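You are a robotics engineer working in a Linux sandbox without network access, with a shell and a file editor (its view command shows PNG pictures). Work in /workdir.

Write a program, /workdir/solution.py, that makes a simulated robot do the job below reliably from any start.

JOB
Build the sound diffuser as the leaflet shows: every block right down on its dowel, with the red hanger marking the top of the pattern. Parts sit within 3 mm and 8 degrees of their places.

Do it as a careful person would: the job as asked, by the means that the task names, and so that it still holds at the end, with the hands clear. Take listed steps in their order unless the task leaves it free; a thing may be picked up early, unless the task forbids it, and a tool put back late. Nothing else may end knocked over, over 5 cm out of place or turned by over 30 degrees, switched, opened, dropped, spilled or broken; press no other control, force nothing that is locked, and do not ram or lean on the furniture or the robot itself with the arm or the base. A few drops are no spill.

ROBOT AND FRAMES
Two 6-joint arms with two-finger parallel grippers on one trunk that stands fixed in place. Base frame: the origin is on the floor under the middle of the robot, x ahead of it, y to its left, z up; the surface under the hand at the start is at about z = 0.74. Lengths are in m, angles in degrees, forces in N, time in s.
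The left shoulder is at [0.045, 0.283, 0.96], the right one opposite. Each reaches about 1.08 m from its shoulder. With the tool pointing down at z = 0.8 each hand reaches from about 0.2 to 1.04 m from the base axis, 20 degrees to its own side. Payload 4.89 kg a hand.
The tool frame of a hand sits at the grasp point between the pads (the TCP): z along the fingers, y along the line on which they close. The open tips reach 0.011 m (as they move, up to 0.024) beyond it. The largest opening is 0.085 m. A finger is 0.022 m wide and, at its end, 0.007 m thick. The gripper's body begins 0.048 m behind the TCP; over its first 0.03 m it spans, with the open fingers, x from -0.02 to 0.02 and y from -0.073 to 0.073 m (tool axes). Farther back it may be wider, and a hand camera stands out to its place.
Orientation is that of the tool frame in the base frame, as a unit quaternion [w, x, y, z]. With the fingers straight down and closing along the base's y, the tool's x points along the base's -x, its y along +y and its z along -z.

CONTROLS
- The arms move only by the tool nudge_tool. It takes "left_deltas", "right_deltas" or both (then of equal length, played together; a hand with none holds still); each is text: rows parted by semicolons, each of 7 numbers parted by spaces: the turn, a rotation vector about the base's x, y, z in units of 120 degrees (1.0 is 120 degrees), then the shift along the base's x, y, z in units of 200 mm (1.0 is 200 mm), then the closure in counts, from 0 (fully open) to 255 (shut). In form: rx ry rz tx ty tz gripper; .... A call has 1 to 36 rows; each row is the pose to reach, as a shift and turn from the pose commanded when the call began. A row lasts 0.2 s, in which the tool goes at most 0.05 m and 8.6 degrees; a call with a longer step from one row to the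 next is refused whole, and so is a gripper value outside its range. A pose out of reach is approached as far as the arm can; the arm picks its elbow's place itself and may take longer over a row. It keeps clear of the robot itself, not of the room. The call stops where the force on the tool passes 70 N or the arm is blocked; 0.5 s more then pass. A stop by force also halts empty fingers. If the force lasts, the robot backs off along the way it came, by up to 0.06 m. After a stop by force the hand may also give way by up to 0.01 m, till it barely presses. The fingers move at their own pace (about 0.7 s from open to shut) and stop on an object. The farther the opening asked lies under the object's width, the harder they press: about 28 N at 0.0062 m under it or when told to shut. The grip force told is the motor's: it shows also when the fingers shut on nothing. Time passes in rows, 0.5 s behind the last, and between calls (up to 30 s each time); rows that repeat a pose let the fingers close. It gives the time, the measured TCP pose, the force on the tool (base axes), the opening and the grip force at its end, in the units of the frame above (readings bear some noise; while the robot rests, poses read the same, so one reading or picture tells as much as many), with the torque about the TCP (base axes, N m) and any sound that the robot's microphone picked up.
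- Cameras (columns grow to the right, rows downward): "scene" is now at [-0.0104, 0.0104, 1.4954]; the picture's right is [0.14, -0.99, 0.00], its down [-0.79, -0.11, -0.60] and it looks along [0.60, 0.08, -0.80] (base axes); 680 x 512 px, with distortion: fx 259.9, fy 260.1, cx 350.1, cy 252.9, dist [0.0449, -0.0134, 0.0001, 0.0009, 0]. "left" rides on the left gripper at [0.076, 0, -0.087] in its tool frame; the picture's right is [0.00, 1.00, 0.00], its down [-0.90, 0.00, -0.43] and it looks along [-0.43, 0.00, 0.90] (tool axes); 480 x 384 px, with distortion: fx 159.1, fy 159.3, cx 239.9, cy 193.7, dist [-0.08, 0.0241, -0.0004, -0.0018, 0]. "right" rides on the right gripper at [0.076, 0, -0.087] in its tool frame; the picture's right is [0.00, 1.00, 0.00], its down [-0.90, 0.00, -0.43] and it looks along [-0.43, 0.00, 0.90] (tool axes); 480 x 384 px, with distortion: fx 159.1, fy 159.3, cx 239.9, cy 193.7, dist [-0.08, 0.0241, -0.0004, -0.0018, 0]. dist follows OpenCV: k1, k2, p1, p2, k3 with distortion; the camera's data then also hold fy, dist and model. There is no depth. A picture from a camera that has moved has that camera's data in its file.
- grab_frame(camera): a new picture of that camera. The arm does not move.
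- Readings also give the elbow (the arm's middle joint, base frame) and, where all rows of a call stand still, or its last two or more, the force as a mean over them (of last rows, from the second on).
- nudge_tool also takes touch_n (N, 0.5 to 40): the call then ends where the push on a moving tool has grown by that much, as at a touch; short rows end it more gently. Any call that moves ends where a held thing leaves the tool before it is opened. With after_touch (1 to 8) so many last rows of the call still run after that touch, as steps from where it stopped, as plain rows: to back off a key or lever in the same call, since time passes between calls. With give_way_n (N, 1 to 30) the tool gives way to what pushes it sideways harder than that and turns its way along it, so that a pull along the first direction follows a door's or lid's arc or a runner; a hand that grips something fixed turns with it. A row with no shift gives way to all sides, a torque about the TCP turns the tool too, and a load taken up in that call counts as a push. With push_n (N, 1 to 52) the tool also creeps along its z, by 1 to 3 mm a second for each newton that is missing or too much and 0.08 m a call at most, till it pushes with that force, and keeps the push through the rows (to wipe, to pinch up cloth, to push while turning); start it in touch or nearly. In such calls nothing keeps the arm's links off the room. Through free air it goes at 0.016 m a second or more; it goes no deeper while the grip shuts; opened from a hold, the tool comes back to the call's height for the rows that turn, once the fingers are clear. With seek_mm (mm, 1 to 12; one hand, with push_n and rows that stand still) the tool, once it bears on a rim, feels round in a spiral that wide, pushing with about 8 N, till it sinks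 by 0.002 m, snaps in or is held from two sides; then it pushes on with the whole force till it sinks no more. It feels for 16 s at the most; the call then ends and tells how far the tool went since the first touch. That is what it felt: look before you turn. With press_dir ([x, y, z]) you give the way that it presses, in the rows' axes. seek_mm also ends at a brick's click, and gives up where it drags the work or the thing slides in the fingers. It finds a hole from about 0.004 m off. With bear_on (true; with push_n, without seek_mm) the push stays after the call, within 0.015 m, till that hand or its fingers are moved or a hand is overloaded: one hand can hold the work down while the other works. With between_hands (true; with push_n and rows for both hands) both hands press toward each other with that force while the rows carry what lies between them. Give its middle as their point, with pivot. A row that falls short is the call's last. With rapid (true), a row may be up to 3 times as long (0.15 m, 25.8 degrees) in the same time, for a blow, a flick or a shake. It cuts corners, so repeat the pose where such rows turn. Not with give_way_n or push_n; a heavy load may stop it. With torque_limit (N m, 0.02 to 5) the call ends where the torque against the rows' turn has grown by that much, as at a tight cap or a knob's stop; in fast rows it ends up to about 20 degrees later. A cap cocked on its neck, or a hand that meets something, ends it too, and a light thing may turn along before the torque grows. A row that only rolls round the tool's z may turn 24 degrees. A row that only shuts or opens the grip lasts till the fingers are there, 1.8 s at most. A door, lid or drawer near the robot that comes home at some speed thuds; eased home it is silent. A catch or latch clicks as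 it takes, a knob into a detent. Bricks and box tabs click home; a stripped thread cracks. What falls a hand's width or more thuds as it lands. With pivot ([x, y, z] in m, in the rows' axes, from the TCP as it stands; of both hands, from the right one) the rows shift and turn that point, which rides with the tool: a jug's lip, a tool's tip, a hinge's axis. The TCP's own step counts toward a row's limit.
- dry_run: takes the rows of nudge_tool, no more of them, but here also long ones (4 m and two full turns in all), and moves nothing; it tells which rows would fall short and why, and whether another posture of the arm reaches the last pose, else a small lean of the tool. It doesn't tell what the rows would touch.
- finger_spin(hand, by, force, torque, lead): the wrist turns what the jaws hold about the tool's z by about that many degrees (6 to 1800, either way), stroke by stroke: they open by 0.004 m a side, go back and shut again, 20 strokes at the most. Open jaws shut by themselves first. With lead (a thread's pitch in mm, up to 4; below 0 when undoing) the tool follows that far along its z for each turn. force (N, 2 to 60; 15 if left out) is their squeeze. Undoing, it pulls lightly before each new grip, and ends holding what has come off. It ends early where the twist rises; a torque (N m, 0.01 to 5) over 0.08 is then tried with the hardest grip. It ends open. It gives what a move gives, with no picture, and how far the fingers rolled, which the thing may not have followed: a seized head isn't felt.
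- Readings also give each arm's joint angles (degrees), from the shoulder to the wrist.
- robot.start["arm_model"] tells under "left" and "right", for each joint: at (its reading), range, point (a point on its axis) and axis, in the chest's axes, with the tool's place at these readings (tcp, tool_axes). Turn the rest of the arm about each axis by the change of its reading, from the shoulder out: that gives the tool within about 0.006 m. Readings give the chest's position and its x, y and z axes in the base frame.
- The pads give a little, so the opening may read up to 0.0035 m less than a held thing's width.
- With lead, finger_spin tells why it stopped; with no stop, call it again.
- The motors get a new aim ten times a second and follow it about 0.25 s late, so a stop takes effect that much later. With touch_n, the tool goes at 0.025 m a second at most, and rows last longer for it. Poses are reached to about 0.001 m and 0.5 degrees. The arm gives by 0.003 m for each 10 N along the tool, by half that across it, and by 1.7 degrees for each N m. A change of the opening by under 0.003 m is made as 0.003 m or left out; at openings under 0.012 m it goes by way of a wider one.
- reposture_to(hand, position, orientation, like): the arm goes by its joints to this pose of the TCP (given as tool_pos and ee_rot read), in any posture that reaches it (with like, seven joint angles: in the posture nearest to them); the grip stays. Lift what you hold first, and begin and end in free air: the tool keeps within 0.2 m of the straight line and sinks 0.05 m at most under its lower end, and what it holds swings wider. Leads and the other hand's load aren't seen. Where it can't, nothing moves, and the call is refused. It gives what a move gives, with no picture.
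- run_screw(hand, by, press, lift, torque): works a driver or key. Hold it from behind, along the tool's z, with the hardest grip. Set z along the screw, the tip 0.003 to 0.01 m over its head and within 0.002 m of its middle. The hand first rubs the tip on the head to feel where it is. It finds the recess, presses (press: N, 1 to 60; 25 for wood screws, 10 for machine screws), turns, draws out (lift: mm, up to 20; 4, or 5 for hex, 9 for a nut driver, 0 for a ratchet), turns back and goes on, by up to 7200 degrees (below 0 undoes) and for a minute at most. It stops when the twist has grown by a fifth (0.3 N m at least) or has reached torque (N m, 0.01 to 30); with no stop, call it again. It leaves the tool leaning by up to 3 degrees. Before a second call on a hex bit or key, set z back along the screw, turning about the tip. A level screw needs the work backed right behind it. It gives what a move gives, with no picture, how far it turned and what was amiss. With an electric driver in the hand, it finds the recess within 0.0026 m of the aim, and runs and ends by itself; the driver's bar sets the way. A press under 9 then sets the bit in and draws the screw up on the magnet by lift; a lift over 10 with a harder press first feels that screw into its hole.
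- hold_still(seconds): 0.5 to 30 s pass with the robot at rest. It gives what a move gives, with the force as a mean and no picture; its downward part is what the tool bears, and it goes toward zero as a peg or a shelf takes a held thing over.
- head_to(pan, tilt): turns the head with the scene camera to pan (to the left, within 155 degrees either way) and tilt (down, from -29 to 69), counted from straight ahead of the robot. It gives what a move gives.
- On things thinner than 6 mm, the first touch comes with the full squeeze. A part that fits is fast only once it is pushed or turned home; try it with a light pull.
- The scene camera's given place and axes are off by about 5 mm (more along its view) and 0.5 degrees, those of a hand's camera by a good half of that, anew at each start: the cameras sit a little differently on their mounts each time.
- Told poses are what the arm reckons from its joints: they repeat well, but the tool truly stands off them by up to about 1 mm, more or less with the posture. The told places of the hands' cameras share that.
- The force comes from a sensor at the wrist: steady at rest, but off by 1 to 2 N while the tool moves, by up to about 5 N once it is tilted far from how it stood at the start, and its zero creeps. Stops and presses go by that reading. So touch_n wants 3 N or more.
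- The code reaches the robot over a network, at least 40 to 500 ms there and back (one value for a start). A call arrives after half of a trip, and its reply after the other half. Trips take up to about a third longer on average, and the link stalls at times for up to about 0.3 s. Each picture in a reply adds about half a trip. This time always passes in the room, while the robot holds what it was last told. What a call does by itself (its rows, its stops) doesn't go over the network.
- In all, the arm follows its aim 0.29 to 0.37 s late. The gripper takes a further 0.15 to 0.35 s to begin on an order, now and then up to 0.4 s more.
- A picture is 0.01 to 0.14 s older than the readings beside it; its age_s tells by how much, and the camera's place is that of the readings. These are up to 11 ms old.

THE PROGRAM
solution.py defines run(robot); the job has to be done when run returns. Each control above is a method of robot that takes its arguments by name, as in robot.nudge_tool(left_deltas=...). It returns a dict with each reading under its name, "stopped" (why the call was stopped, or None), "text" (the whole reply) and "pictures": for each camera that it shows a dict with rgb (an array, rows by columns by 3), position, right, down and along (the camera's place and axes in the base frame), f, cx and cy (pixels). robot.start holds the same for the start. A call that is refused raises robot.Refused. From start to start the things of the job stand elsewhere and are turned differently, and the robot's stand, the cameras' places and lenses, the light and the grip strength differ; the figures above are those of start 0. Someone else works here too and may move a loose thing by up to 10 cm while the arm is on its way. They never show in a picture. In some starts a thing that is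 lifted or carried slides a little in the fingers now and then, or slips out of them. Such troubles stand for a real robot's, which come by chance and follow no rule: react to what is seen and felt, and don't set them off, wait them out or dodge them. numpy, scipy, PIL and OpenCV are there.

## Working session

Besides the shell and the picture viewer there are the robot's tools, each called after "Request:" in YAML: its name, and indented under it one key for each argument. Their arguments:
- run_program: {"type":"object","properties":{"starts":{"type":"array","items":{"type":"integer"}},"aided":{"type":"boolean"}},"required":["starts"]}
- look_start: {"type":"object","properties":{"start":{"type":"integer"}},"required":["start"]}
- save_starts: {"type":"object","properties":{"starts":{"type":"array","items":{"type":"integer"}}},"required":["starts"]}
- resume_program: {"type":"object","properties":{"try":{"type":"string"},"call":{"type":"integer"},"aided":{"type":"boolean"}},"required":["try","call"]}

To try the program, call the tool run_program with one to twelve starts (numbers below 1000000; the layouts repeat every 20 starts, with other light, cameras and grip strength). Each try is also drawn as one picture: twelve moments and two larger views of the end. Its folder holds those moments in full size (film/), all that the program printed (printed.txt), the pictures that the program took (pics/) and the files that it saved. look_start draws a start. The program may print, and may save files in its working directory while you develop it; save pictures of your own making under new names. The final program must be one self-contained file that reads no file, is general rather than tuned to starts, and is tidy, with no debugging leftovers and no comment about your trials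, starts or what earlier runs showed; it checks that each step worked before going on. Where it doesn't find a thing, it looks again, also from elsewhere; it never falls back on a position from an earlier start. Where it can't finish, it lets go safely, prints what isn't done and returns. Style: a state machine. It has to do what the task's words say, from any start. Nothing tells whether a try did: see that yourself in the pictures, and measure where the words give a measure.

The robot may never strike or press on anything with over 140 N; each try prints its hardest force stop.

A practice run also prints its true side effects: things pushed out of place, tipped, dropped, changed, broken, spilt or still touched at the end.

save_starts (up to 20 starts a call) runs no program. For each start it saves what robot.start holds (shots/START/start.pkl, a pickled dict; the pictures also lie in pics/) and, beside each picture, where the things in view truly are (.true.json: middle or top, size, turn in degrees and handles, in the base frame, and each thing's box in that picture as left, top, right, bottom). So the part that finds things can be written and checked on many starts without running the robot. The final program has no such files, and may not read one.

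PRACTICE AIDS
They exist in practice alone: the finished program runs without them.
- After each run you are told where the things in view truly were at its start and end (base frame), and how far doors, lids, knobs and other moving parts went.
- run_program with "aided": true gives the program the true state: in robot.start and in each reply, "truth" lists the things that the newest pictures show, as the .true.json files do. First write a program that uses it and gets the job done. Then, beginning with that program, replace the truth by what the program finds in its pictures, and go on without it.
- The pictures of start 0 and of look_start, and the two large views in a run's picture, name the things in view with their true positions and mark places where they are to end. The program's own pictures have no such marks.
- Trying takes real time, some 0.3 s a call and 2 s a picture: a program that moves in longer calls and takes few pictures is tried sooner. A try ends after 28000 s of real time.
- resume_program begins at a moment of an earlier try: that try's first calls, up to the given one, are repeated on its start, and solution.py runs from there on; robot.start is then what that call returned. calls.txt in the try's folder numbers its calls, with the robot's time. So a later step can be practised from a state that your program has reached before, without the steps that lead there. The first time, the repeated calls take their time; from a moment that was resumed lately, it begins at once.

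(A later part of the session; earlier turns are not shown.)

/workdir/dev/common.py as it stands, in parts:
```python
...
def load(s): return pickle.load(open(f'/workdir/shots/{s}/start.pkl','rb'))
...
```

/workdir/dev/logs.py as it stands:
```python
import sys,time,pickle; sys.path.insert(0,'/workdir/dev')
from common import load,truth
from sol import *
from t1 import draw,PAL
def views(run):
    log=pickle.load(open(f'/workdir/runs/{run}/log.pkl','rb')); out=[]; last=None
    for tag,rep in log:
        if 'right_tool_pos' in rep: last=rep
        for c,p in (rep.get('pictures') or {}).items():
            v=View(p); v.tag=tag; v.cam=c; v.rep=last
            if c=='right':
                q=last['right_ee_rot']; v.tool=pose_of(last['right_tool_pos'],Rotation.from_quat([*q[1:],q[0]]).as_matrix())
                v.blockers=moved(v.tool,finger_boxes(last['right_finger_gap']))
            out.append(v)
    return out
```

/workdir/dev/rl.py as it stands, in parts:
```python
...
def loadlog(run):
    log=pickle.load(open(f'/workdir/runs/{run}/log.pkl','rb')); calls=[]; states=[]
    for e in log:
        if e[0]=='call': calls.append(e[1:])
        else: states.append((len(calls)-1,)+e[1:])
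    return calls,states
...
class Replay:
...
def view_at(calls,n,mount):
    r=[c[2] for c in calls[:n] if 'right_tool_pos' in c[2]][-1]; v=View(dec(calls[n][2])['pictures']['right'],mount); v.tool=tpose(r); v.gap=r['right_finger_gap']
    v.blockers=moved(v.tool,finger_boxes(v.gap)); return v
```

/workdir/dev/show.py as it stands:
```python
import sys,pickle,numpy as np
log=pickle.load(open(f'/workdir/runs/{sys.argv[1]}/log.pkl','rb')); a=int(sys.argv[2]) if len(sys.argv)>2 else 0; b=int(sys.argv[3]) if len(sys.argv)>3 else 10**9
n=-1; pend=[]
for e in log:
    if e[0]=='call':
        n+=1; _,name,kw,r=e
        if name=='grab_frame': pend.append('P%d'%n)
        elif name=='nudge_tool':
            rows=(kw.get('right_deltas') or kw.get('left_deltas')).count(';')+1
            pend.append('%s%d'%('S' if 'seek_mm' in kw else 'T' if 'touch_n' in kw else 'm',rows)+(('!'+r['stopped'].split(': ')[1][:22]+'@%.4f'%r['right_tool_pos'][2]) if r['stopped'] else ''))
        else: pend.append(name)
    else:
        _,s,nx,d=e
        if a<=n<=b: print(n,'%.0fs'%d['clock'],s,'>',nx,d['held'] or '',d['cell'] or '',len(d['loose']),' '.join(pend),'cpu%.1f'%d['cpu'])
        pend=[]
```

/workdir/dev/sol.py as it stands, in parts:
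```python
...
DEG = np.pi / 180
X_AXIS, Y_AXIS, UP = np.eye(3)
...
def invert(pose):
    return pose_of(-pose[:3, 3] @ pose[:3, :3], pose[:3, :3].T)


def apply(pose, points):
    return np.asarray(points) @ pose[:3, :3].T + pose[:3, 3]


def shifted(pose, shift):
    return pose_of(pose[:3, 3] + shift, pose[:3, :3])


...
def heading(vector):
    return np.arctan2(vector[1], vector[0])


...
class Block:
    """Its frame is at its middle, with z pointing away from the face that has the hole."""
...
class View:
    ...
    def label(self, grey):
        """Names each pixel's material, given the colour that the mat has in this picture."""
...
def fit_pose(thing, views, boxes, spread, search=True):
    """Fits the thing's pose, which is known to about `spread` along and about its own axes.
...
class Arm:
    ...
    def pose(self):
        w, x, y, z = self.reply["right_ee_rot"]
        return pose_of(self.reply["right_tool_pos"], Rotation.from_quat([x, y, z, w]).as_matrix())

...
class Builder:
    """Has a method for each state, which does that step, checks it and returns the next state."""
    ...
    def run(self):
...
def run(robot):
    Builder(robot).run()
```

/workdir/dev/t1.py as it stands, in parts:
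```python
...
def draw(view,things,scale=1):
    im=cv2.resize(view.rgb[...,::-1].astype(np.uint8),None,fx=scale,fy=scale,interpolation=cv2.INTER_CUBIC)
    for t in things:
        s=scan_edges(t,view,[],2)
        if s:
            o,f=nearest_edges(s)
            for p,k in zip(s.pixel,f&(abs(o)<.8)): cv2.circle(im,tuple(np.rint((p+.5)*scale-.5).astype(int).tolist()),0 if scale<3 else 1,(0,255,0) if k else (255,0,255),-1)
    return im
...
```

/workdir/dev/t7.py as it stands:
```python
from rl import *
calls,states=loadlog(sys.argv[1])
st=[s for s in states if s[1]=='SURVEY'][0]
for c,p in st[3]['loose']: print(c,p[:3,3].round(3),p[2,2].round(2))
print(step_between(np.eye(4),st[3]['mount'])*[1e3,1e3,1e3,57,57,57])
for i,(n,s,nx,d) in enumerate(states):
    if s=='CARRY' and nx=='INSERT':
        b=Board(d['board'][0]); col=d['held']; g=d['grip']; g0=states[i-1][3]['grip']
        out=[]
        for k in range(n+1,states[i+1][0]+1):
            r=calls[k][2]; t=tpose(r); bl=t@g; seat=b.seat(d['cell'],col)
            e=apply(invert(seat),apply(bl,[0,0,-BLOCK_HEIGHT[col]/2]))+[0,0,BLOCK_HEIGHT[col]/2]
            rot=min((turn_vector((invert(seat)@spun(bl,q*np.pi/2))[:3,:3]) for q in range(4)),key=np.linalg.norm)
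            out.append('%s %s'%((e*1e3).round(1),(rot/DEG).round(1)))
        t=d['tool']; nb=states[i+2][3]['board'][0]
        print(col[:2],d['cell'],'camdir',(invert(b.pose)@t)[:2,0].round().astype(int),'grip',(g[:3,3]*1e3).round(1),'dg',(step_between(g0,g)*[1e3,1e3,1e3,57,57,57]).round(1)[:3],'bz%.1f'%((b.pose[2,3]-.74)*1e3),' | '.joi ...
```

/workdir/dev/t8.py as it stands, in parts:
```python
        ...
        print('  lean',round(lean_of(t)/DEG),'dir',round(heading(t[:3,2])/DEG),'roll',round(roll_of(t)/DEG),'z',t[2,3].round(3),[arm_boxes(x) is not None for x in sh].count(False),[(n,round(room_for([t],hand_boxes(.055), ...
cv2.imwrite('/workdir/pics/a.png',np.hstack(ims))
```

```bash
cd /workdir/dev; python3 t7.py 009_start2 | tail -19 | cut -c1-250; python3 show.py 009_start2 20 60
```

```text
brown [0.62  0.174 0.79 ] 1.0
[ 1.96821249  1.44916165 -4.18863738 -0.02608473 -0.27275851 -0.18909065]
wh (0, 1) camdir [ 0 -1] grip [-0.5  0.  22.9] dg [-0.  -0.4  0.3] bz-1.9 [-0.   0.1 10. ] [-0.2  0.2 -0. ] | [0.  0.1 9.6] [-0.3 -0.1 -0. ] | [-3.7 -2.7  9.2] [0.3 0.  0.1] | [-4.5 -3.7 24.3] [-0.   0.3 -0.2] bmove [-2.7  0.   0.   1.3]
wh (0, 1) camdir [ 0 -1] grip [-0.6  0.  31.7] dg [ 0.  -0.1  0.1] bz-1.4 [-0.1  0.2  0.2] [ 0.2  0.  -0.2] bmove [ 0.3  0.  -0.5 -0.1]
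wh (1, 2) camdir [ 0 -1] grip [ 0.3  0.  23.8] dg [-0.  -0.  -0.2] bz-1.7 [-0.  -0.2 12.1] [-0.3 -0.1 -0. ] | [-0.1 -0.2  1. ] [-0.2  0.1 -0. ] bmove [0.1 0.2 0.2 0.1]
wh (2, 0) camdir [-1  0] grip [-0.8  0.  29.3] dg [-0.  -0.1  0.1] bz-1.8 [-0.  -0.3 -0. ] [ 0.1  0.3 -0.1] bmove [-0.5  0.1 -0.3 -0.1]
wh (3, 3) camdir [ 0 -1] grip [ 0.9 -0.  22.6] dg [ 0.   0.2 -0.3] bz-1.7 [ 0.9  0.2 12.9] [ 0.  -0.3 -0.1] | [ 0.7 -0.  12.7] [-0.1 -0.2 -0.1] | [-0.7  0.   1.1] [-0.1  0.  -0.1] bmove [-0.2  0.4 -0.1  0.1]
or (0, 3) camdir [ 0 -1] grip [ 0.2 -0.  29. ] dg [-0.   0.  -0.5] bz-1.7 [ 0.1  0.1 11.9] [-0.2  0.1 -0.3] | [-0.1 -0.2  0.7] [-0.1  0.  -0.3] bmove [-0.3  0.1 -0.1  0. ]
or (1, 1) camdir [ 0 -1] grip [ 0.4 -0.  28.9] dg [-0.   0.1 -0.5] bz-1.6 [-0.   0.1 11.1] [ 0.2 -0.1 -0.1] | [ 0.1 -0.   0.6] [ 0.2 -0.1 -0.1] bmove [-0.2  0.  -0.1 -0.1]
or (2, 2) camdir [ 0 -1] grip [-0.2  0.  28.6] dg [-0.   0.  -0.2] bz-1.5 [ 0.3  0.2 11.6] [-0.4  0.1 -0.3] | [0.4 0.1 0.9] [-0.3  0.  -0.3] bmove [ 0.2  0.3  0.1 -0.1]
or (3, 0) camdir [ 0 -1] grip [-0.3 -0.  28.2] dg [ 0.3 -0.  -0.3] bz-1.6 [ 0.5  0.5 25. ] [ 0.1  0.1 -0.2] | [ 0.3 -0.6  0.8] [ 0.   0.1 -0.2] bmove [ 0.2  0.1 -0.3 -0.1]
bl (0, 0) camdir [ 0 -1] grip [ 0.2 -0.  41.6] dg [-0.   0.  -0.5] bz-1.9 [ 0.3 -0.2  0.9] [ 0.   0.  -0.1] bmove [ 0.2 -0.1  0.1  0. ]
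bl (1, 3) camdir [-1  0] grip [-0.6  0.  41. ] dg [-0.  -0.5 -0.1] bz-1.5 [ 0.2 -0.2  0.8] [-0.1 -0.3 -0.2] bmove [ 0.1  0.4 -0.3 -0.1]
bl (2, 1) camdir [ 0 -1] grip [ 0.2 -0.  41.8] dg [-0.  -0.  -0.5] bz-1.6 [0.1 0.2 0.8] [ 0.1 -0.  -0.3] bmove [-0.   0.1  0.2 -0.1]
bl (3, 2) camdir [ 0 -1] grip [ 0.2 -0.  41.4] dg [ 0.1  0.  -0.4] bz-1.4 [ 0.1 -0.5  0.8] [ 0.   0.2 -0.3] bmove [ 0.2 -0.3 -0.  -0. ]
br (0, 2) camdir [ 0 -1] grip [-0.1 -0.  53.8] dg [ 0.   0.4 -0.7] bz-1.5 [-0.   0.  11.2] [-0.3  0.2  0.2] | [0.1 0.2 0.6] [-0.2  0.   0.2] bmove [-0.1 -0.2  0.  -0. ]
br (1, 0) camdir [ 0 -1] grip [-0.1  0.  54.2] dg [-0.  -0.  -0.6] bz-1.6 [0.4 0.7 0.5] [0.2 0.  0.3] bmove [ 0.2  0.  -0.4 -0.2]
br (2, 3) camdir [ 0 -1] grip [-0.5  0.  57.8] dg [ 0.  -0.7 -3.8] bz-2.0 [0.  0.1 0.1] [-0.2  0.1 -0.3] bmove [ 0.3 -0.7 -0.1  0.1]
br (3, 1) camdir [ 0 -1] grip [-0.6 -0.  53.7] dg [-0.  -0.2 -0.4] bz-2.1 [-0.   0.6 11.4] [ 0.3  0.1 -0.1] | [-0.3  0.5  1.1] [0.  0.1 0.1] bmove [-0.  -0.   0.4 -0.1]
22 50s GRASP > CARRY white (0, 1) 15 T8 m1 P22 cpu0.1
24 56s CARRY > INSERT white (0, 1) 15 m23 P24 cpu0.2
28 80s INSERT > CARRY white (0, 1) 15 T11!the force on the tool @0.8035 T8!the force on the tool @0.8031 S2 m5 cpu0.0
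30 82s CARRY > CARRY white (0, 1) 15 m7 P30 cpu0.1
32 85s CARRY > INSERT white (0, 1) 15 m7 P32 cpu0.1
33 89s INSERT > RELEASE white (0, 1) 15 T11!the force on the tool @0.8031 cpu0.0
36 93s RELEASE > CHOOSE  (0, 1) 15 m1 m7 P36 cpu0.1
36 93s CHOOSE > APPROACH  (1, 2) 15  cpu0.0
38 96s APPROACH > GRASP  (1, 2) 15 m8 P38 cpu0.2
41 104s GRASP > CARRY white (1, 2) 14 T8 m1 P41 cpu0.1
43 108s CARRY > INSERT white (1, 2) 14 m14 P43 cpu0.1
45 115s INSERT > RELEASE white (1, 2) 14 T15!the force on the tool @0.8067 T10!the force on the tool @0.7956 cpu0.0
48 118s RELEASE > CHOOSE  (1, 2) 14 m1 m5 P48 cpu0.1
48 118s CHOOSE > APPROACH  (2, 0) 14  cpu0.0
50 122s APPROACH > GRASP  (2, 0) 14 m14 P50 cpu0.1
53 130s GRASP > CARRY white (2, 0) 13 T8 m1 P53 cpu0.1
55 135s CARRY > CARRY white (2, 0) 13 m17 P55 cpu0.1
57 138s CARRY > INSERT white (2, 0) 13 m7 P57 cpu0.1
58 142s INSERT > RELEASE white (2, 0) 13 T11!the force on the tool @0.7999 cpu0.0
```

```bash
cd /workdir/dev; cat > t9.py <<'EOF'
from rl import *
calls,states=loadlog('009_start2'); mount=states[2][3]['mount']
ims=[]
def st(n): return [s for s in states if s[0]>=n][0][3]
for n,n0 in ((22,22),(24,22),(30,22),(53,53),(55,53),(209,209)):
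    v=view_at(calls,n,mount); v.label(np.array([110,110,110.]))
    d=st(n0)
    if not d['held']: ims.append(draw(v,[],1)[130:330,140:340].repeat(2,0).repeat(2,1)); continue
    b=Block(d['held'],v.tool@d['grip']); im=draw(v,[b],2); ims.append(im[260:660,280:680])
    for dz in range(-2,14,2):
        b.pose=shifted(v.tool@d['grip'],-dz*1e-3*UP); r=fit_pose(b,[v],[],[.0005]*3+[.2*DEG]*3,False); print('%d:%.2f/%d'%(dz,*r),end=' ')
    print()
cv2.imwrite('/workdir/pics/a.png',np.vstack([np.hstack(ims[:3]),np.hstack(ims[3:])]))
EOF
python3 t9.py
```

```text
-2:0.63/57 0:0.77/57 2:0.70/57 4:0.39/57 6:0.30/57 8:0.28/57 10:0.23/57 12:0.19/57 
-2:0.45/56 0:0.46/56 2:0.27/55 4:0.30/50 6:0.51/51 8:0.59/56 10:0.61/57 12:0.32/57 
-2:0.32/56 0:0.43/56 2:0.25/55 4:0.23/56 6:0.60/57 8:0.72/57 10:0.72/57 12:0.32/57 
-2:0.65/57 0:0.89/57 2:0.89/57 4:0.51/57 6:0.18/57 8:0.12/51 10:0.06/51 12:0.09/57 
-2:0.18/57 0:0.25/51 2:0.51/51 4:0.63/57 6:0.79/57 8:0.68/57 10:0.35/57 12:0.23/57 
```

View /workdir/pics/a.png

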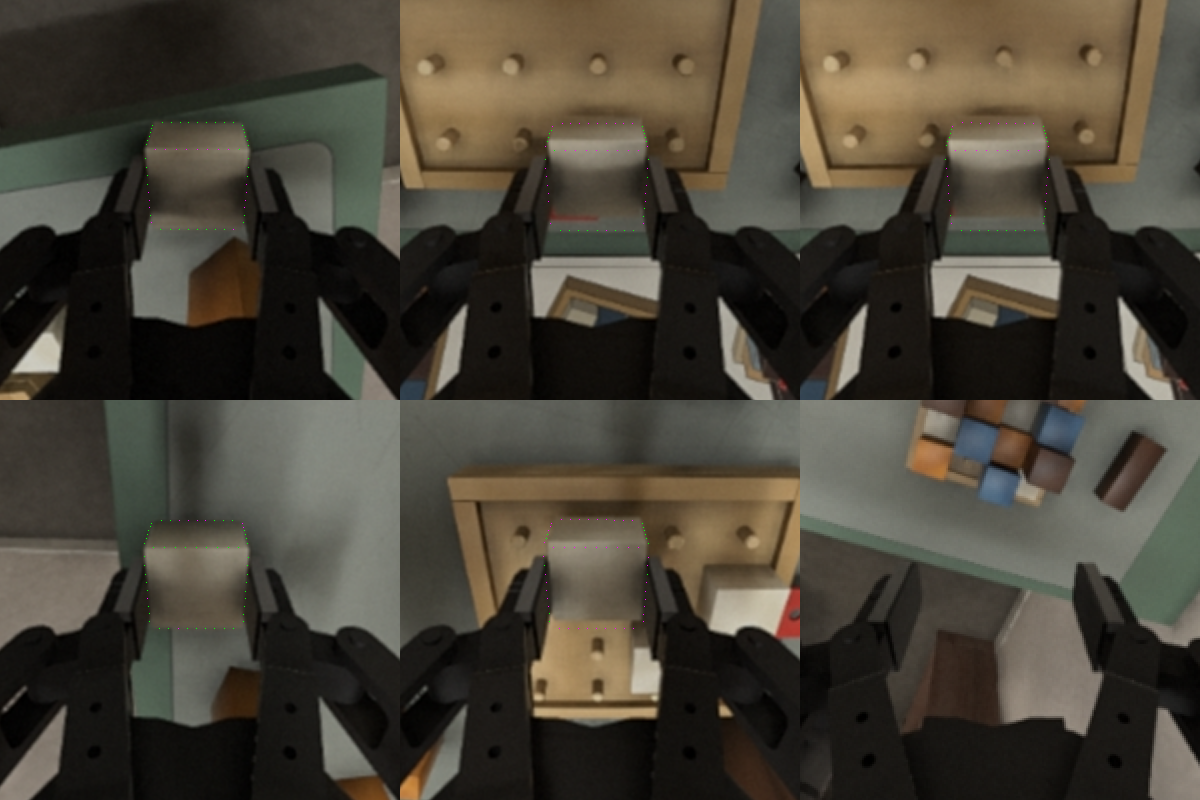

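```bash
cd /workdir/dev; cat > t10.py <<'EOF'
from rl import *
import io,contextlib
calls,states=loadlog('009_start8'); b=Builder(Replay(calls,189))
orig=b.choose
def ch():
    pickle.dump(b.world,open('/tmp/w8.pkl','wb')); return orig()
b.choose=ch
try:
    with contextlib.redirect_stdout(io.StringIO()): b.run()
except End: pass
w=pickle.load(open('/tmp/w8.pkl','rb'))
uv=lambda p:(np.array([p[0]-p[1],p[0]+p[1]])/2**.5).round(4)
for x in w.loose: print(x.colour,x.pose[:3,3],uv(x.pose[:3,3]),heading(x.pose[:3,0])/DEG, 'in leaflet frame',apply(invert(w.leaflet.pose),x.pose[:3,3]))
print(uv(w.table.pose[:3,3]),w.table.half,heading(w.table.pose[:3,0])/DEG,uv(apply(w.leaflet.pose,[.21,0,0])),apply(w.leaflet.pose,[.21,0,0]),heading(w.leaflet.pose[:3,0])/DEG)
ims=[]
for n in (191,193,195,197,200,202,204,206):
    if calls[n][0]=='grab_frame':
        v=view_at(calls,n,b.mount); v.label(np.array([110,110,110.])); ims.append(draw(v,[w.leaflet]+w.loose))
cv2.imwrite('/workdir/pics/a.png',np.vstack([np.hstack(ims[:3]),np.hstack(ims[3:6])]))
EOF
python3 t10.py
```

```text
brown [ 1.02918924 -0.03101804  0.78978537] [0.7497 0.7058] 42.72403865888029 in leaflet frame [ 0.27053098  0.08579028 -0.06303489]
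[0.5003 0.5268] [0.30759144 0.38006988] 44.999935150146484 [0.6908 0.6074] [ 0.917972   -0.05895872  0.74680383] -44.096789261292585
```

View /workdir/pics/a.png

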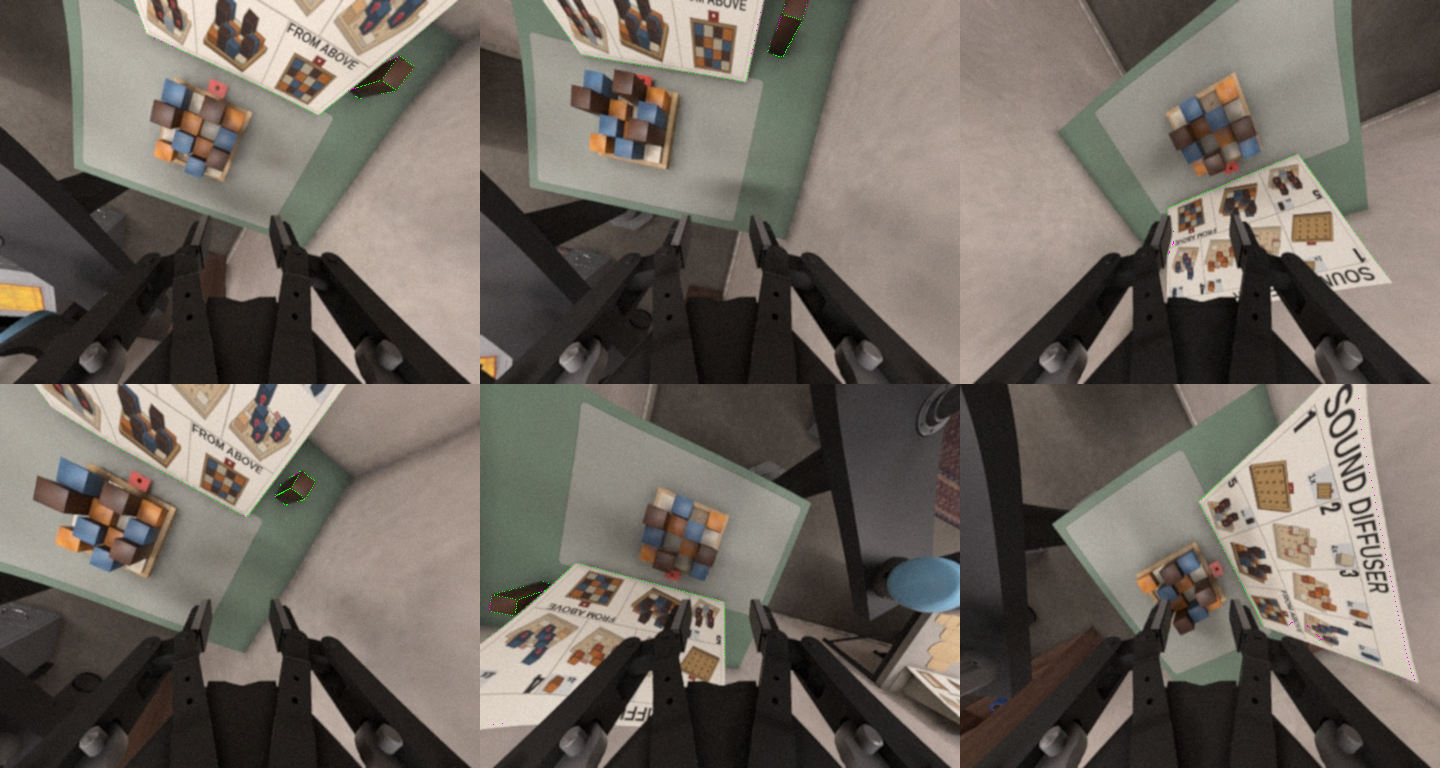

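```bash
cd /workdir; ls; ls dev dev/parts; wc -l dev/parts/*.py; cat dev/build.sh; cat dev/parts/1_*.py
```

```text
dev
pics
runs
shots
solution.py
start0
dev:
build.sh
coll.py
colstat.py
common.py
ed.py
fit0.py
lib0.py
logs.py
odd.py
parts
protos.py
rec.py
rl.py
show.py
sol.py
t1.py
t10.py
t2.py
t3.py
t4.py
t5.py
t6.py
t7.py
t8.py
t9.py
tm.py

dev/parts:
1_geometry.py
2_vision.py
3_finding.py
4_arm.py
5_planning.py
6_machine.py
  307 dev/parts/1_geometry.py
  306 dev/parts/2_vision.py
  252 dev/parts/3_finding.py
  182 dev/parts/4_arm.py
  217 dev/parts/5_planning.py
  374 dev/parts/6_machine.py
 1638 total
#!/bin/bash
# build.sh [extra files]: joins the parts into solution.py
cd /workdir; cat dev/parts/*.py > dev/sol.py; cat dev/sol.py "$@" > solution.py
"""Builds the sound diffuser with the right arm, as a state machine.

The robot finds the table, the leaflet and the board, reads the plan from the leaflet and sets the
blocks on their dowels colour by colour, in the leaflet's order. Things are modelled as boxes, whose
poses are fitted to the pictures; every move is checked against these boxes before it is made.
Lengths are in metres, angles in radians, and poses are 4 x 4 matrices in the base frame.
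"""
import itertools
from collections import Counter, namedtuple
from copy import copy
from enum import Enum, auto
from functools import lru_cache

import cv2
import numpy as np
from scipy import ndimage
from scipy.optimize import linear_sum_assignment
from scipy.spatial.transform import Rotation

# ---------------------------------------------------------------------------------------- the kit

TABLE_Z = 0.74
BLOCK_SIDE = 0.039
BLOCK_HEIGHT = {"white": 0.025, "orange": 0.050, "blue": 0.075, "brown": 0.100}  # in building order
HOLE_RADIUS = 0.0045
GRID = 4
PITCH = 0.040
BOARD_SIDE = 0.185
RIM_WIDTH = 0.012
FLOOR_Z, RIM_Z, DOWEL_Z = 0.020, 0.027, 0.033  # over the board's underside
DOWEL_WIDTH = 0.008
HANGER_MIDDLE, HANGER_SIZE = (0.0, 0.1065, 0.019), (0.040, 0.028, 0.003)
SHEET_SIZE = (0.420, 0.297)
SHEET_LEAN = np.radians(60)
PLAN_MIDDLE, PLAN_PITCH = (0.125, 0.057), 0.020  # on the sheet, from the middle of its lower edge
PLAN_INKS = {"white": (135, 130, 115), "orange": (123, 75, 39), "blue": (49, 67, 88), "brown": (52, 39, 36)}
BEVEL = 0.00025  # edges are eased, so they show this far inside the faces

# --------------------------------------------------------------------------------------- geometry

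DEG = np.pi / 180
X_AXIS, Y_AXIS, UP = np.eye(3)
Box = namedtuple("Box", "pose half")


def turn(vector):
    return cv2.Rodrigues(np.asarray(vector, float))[0]


def turn_vector(rotation):
    return Rotation.from_matrix(rotation).as_rotvec()


def pose_of(point=(0, 0, 0), rotation=np.eye(3)):
    pose = np.eye(4)
    pose[:3, :3], pose[:3, 3] = rotation, point
    return pose


def invert(pose):
    return pose_of(-pose[:3, 3] @ pose[:3, :3], pose[:3, :3].T)


def apply(pose, points):
    return np.asarray(points) @ pose[:3, :3].T + pose[:3, 3]


def shifted(pose, shift):
    return pose_of(pose[:3, 3] + shift, pose[:3, :3])


def at_height(pose, z):
    return shifted(pose, (z - pose[2, 3]) * UP)


def spun(pose, turned):
    """The pose after a turn about its own z."""
    return pose @ pose_of(rotation=turn(turned * UP))


def stepped(pose, step):
    """The pose after a shift and a turn, both along its own axes."""
    return pose @ pose_of(step[:3], turn(step[3:]))


def step_between(start, end):
    change = invert(start) @ end
    return np.r_[change[:3, 3], turn_vector(change[:3, :3])]


def distance(a, b):
    return np.linalg.norm(a[:3, 3] - b[:3, 3])


def angle(a, b):
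    return np.arccos(np.clip((np.sum(a[:3, :3] * b[:3, :3]) - 1) / 2, -1, 1))


def unit(vectors):
    return vectors / np.maximum(np.linalg.norm(vectors, axis=-1, keepdims=True), 1e-12)


def wrapped(turned):
    return (turned + np.pi) % (2 * np.pi) - np.pi


def heading(vector):
    return np.arctan2(vector[1], vector[0])


def lattice(*ticks):
    return np.stack(np.meshgrid(*ticks, indexing="ij"), -1).reshape(-1, len(ticks))


def box_between(low, high):
    low, high = np.asarray(low, float), np.asarray(high, float)
    return Box(pose_of((low + high) / 2), np.abs(high - low) / 2)


def moved(pose, boxes):
    return [Box(pose @ box.pose, box.half) for box in boxes]


def grown(boxes, margin):
    return [Box(box.pose, box.half + margin) for box in boxes]


def boxes_of(things, without=None):
    return [box for thing in things if thing is not without for box in thing.boxes()]


def clearance(movers, boxes):
    """The least distance, up to 5 cm, between a mover and a box; below zero where they meet."""
    (poses_a, halves_a), (poses_b, halves_b) = (map(np.array, zip(*group)) for group in (movers, boxes))
    apart = poses_a[:, None, :3, 3] - poses_b[:, :3, 3]
    beyond = np.maximum(np.abs(np.einsum("abi,bij->abj", apart, poses_b[:, :3, :3])) - halves_b, 0)
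    a, b = np.nonzero(np.linalg.norm(beyond, axis=-1) < np.linalg.norm(halves_a, axis=1)[:, None] + 0.05)
    if not len(a):
        return 0.05
    axes_a, axes_b = poses_a[a, :3, :3].swapaxes(1, 2), poses_b[b, :3, :3].swapaxes(1, 2)
    crossed = np.cross(axes_a[:, :, None], axes_b[:, None]).reshape(-1, 9, 3) + 1e-7 * UP
    axes = np.concatenate([axes_a, axes_b, unit(crossed)], axis=1)
    spans = np.concatenate([axes_a * halves_a[a, :, None], axes_b * halves_b[b, :, None]], axis=1)
    gaps = np.abs(axes @ apart[a, b, :, None])[..., 0] - np.abs(axes @ spans.swapaxes(1, 2)).sum(-1)
    return min(gaps.max(1).min(), 0.05)


def box_distance(box, points):
    """How far each point is from the box; below zero inside it."""
    beyond = np.abs((points - box.pose[:3, 3]) @ box.pose[:3, :3]) - box.half
    return np.linalg.norm(np.maximum(beyond, 0), axis=-1) + np.minimum(beyond.max(-1), 0)


def first_hit(eye, rays, boxes):
    """How many times its length each ray runs before it meets a box."""
    nearest = np.full(len(rays), np.inf)
    for box in boxes:
        origin = ((eye - box.pose[:3, 3]) @ box.pose[:3, :3])[:, None]
        way = box.pose[:3, :3].T @ rays.T + 1e-12
        first, second = (-box.half[:, None] - origin) / way, (box.half[:, None] - origin) / way
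        enter, leave = np.minimum(first, second).max(0), np.maximum(first, second).min(0)
        nearest = np.where((enter < leave) & (leave > 0), np.minimum(nearest, enter), nearest)
    return nearest


def hidden(eye, points, boxes):
    """Which of the points lie behind one of the boxes."""
    return first_hit(eye, points - eye, boxes) < 0.995


# ------------------------------------------------------------------------------ models of things

# A point on an edge, the edge's direction, and the two vectors that span its faces from there.
Edges = namedtuple("Edges", "point along span_a span_b")


def edge_points(lines, spacing):
    """Edges from lines, each given as its middle, half of its run and the spans of its faces."""
    rows = []
    for middle, half_run, span_a, span_b in lines:
        count = max(4, int(2 * np.linalg.norm(half_run) / spacing))
        for share in np.linspace(-1, 1, count + 2)[1:-1]:
            rows.append([middle + share * half_run, unit(half_run), span_a, span_b])
    return Edges(*np.array(rows).transpose(1, 0, 2))


@lru_cache(maxsize=None)
def block_shape(colour):
    """A block's half sizes, edges, points on its faces with their normals, and points within it."""
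    half = np.array([BLOCK_SIDE, BLOCK_SIDE, BLOCK_HEIGHT[colour]]) / 2
    lines, skin, normals = [], [], []
    for k in range(3):
        run, a, b = np.roll(np.diag(half - BEVEL), k, axis=0)
        lines += [(i * a + j * b, run, -2 * i * a, -2 * j * b) for i in (-1, 1) for j in (-1, 1)]
        for sign, (i, j) in itertools.product((-1, 1), lattice(*[np.linspace(-0.7, 0.7, 4)] * 2)):
            skin.append(sign * run + i * a + j * b)
            normals.append(sign * unit(run))
    body = lattice(*[np.linspace(-0.85, 0.85, 4)] * 2, np.linspace(-0.9, 0.9, 5)) * half
    return half, edge_points(lines, 0.004), np.array(skin), np.array(normals), body


class Block:
    """Its frame is at its middle, with z pointing away from the face that has the hole."""

    def __init__(self, colour, pose):
        self.colour, self.pose = colour, pose
        self.hole_known = False
        self.half, self.edges, self.skin, self.normals, self.body = block_shape(colour)

    def boxes(self):
        return [Box(self.pose, self.half)]

    def height(self):
        """Its extent along the vertical, as it is turned now."""
        return 2 * np.abs(self.pose[2, :3]) @ self.half

    def is_upright(self):
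        return self.pose[2, 2] > np.cos(20 * DEG)


class Board:
    """Its frame is under its middle, with y toward the hanger. Cells are (row, column) of the plan."""

    colour = "wood"

    def __init__(self, pose, filled=()):
        self.pose, self.filled = pose, dict(filled)
        lines = []
        for quarter in range(4):
            out, run = turn(quarter * 90 * DEG * UP).T[:2]
            for half, inward, depth in ((BOARD_SIDE / 2 - BEVEL, -1, RIM_Z),
                                        (BOARD_SIDE / 2 - RIM_WIDTH + BEVEL, 1, RIM_Z - FLOOR_Z)):
                lines.append((half * out + RIM_Z * UP, half * run, inward * RIM_WIDTH * out, -depth * UP))
        self.edges = edge_points(lines, 0.005)
        self.skin = self.edges.point + self.edges.span_a / 2
        self.normals = np.tile(UP, (len(self.skin), 1))

    @staticmethod
    def cells():
        return list(itertools.product(range(GRID), repeat=2))

    @staticmethod
    def spot(cell):
        return np.array([cell[1] - (GRID - 1) / 2, (GRID - 1) / 2 - cell[0], 0]) * PITCH

    def seat(self, cell, colour):
        """The pose of a block that is right down on this cell's dowel."""
        return self.pose @ pose_of(self.spot(cell) + (FLOOR_Z + BLOCK_HEIGHT[colour] / 2) * UP)

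    def blocks(self):
        return [Block(colour, self.seat(cell, colour)) for cell, colour in self.filled.items()]

    def boxes(self):
        outer, inner = BOARD_SIDE / 2, BOARD_SIDE / 2 - RIM_WIDTH
        boxes = [box_between((-outer, -outer, 0), (outer, outer, FLOOR_Z)),
                 Box(pose_of(HANGER_MIDDLE), np.array(HANGER_SIZE) / 2)]
        for quarter in range(4):
            rim = box_between((inner, -outer, 0), (outer, outer, RIM_Z))
            boxes += moved(spun(np.eye(4), quarter * 90 * DEG), [rim])
        return moved(self.pose, boxes) + boxes_of(self.blocks())

    def dowels(self):
        half = np.array([DOWEL_WIDTH, DOWEL_WIDTH, DOWEL_Z]) / 2
        return moved(self.pose, [Box(pose_of(self.spot(cell) + half[2] * UP), half)
                                 for cell in self.cells() if cell not in self.filled])


class Leaflet:
    """Its frame is at the middle of its lower edge, with y up the sheet and z out of the print."""

    colour = "white"

    def __init__(self, pose):
        self.pose = pose
        across, up, back = SHEET_SIZE[0] * X_AXIS, SHEET_SIZE[1] * Y_AXIS, -0.1 * UP
        self.edges = edge_points([(0 * up, across / 2, up, back), (up, across / 2, -up, back),
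                                  ((up + across) / 2, up / 2, -across, back),
                                  ((up - across) / 2, up / 2, across, back)], 0.008)
        self.skin = self.edges.point + 0.012 * unit(self.edges.span_a)
        self.normals = np.tile(UP, (len(self.skin), 1))

    def boxes(self):
        width, height = SHEET_SIZE
        return moved(self.pose, [box_between((-width / 2, 0, -0.25), (width / 2, height, 0))])


class Table:
    """Its frame is at the middle of its top. The edges that face away from the robot count as walls."""

    def __init__(self, pose, half):
        self.pose, self.half = pose, np.asarray(half)

    def boxes(self):
        boxes = [box_between((*(-self.half - 0.02), -0.1), (*(self.half + 0.02), 0))]
        robot = invert(self.pose)[:2, 3]
        for axis, sign in itertools.product((0, 1), (-1, 1)):
            if sign * robot[axis] < -0.5 * self.half[axis]:
                low, high = np.full(3, -2.0), np.full(3, 2.0)
                low[axis], high[axis] = sign * self.half[axis], sign * (self.half[axis] + 0.5)
                boxes.append(box_between(low, high))
        return moved(self.pose, boxes)

    def inset(self, points):
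        """How far inside the top's outline the points are."""
        return (self.half - np.abs(apply(invert(self.pose), points)[..., :2])).min(-1)
```

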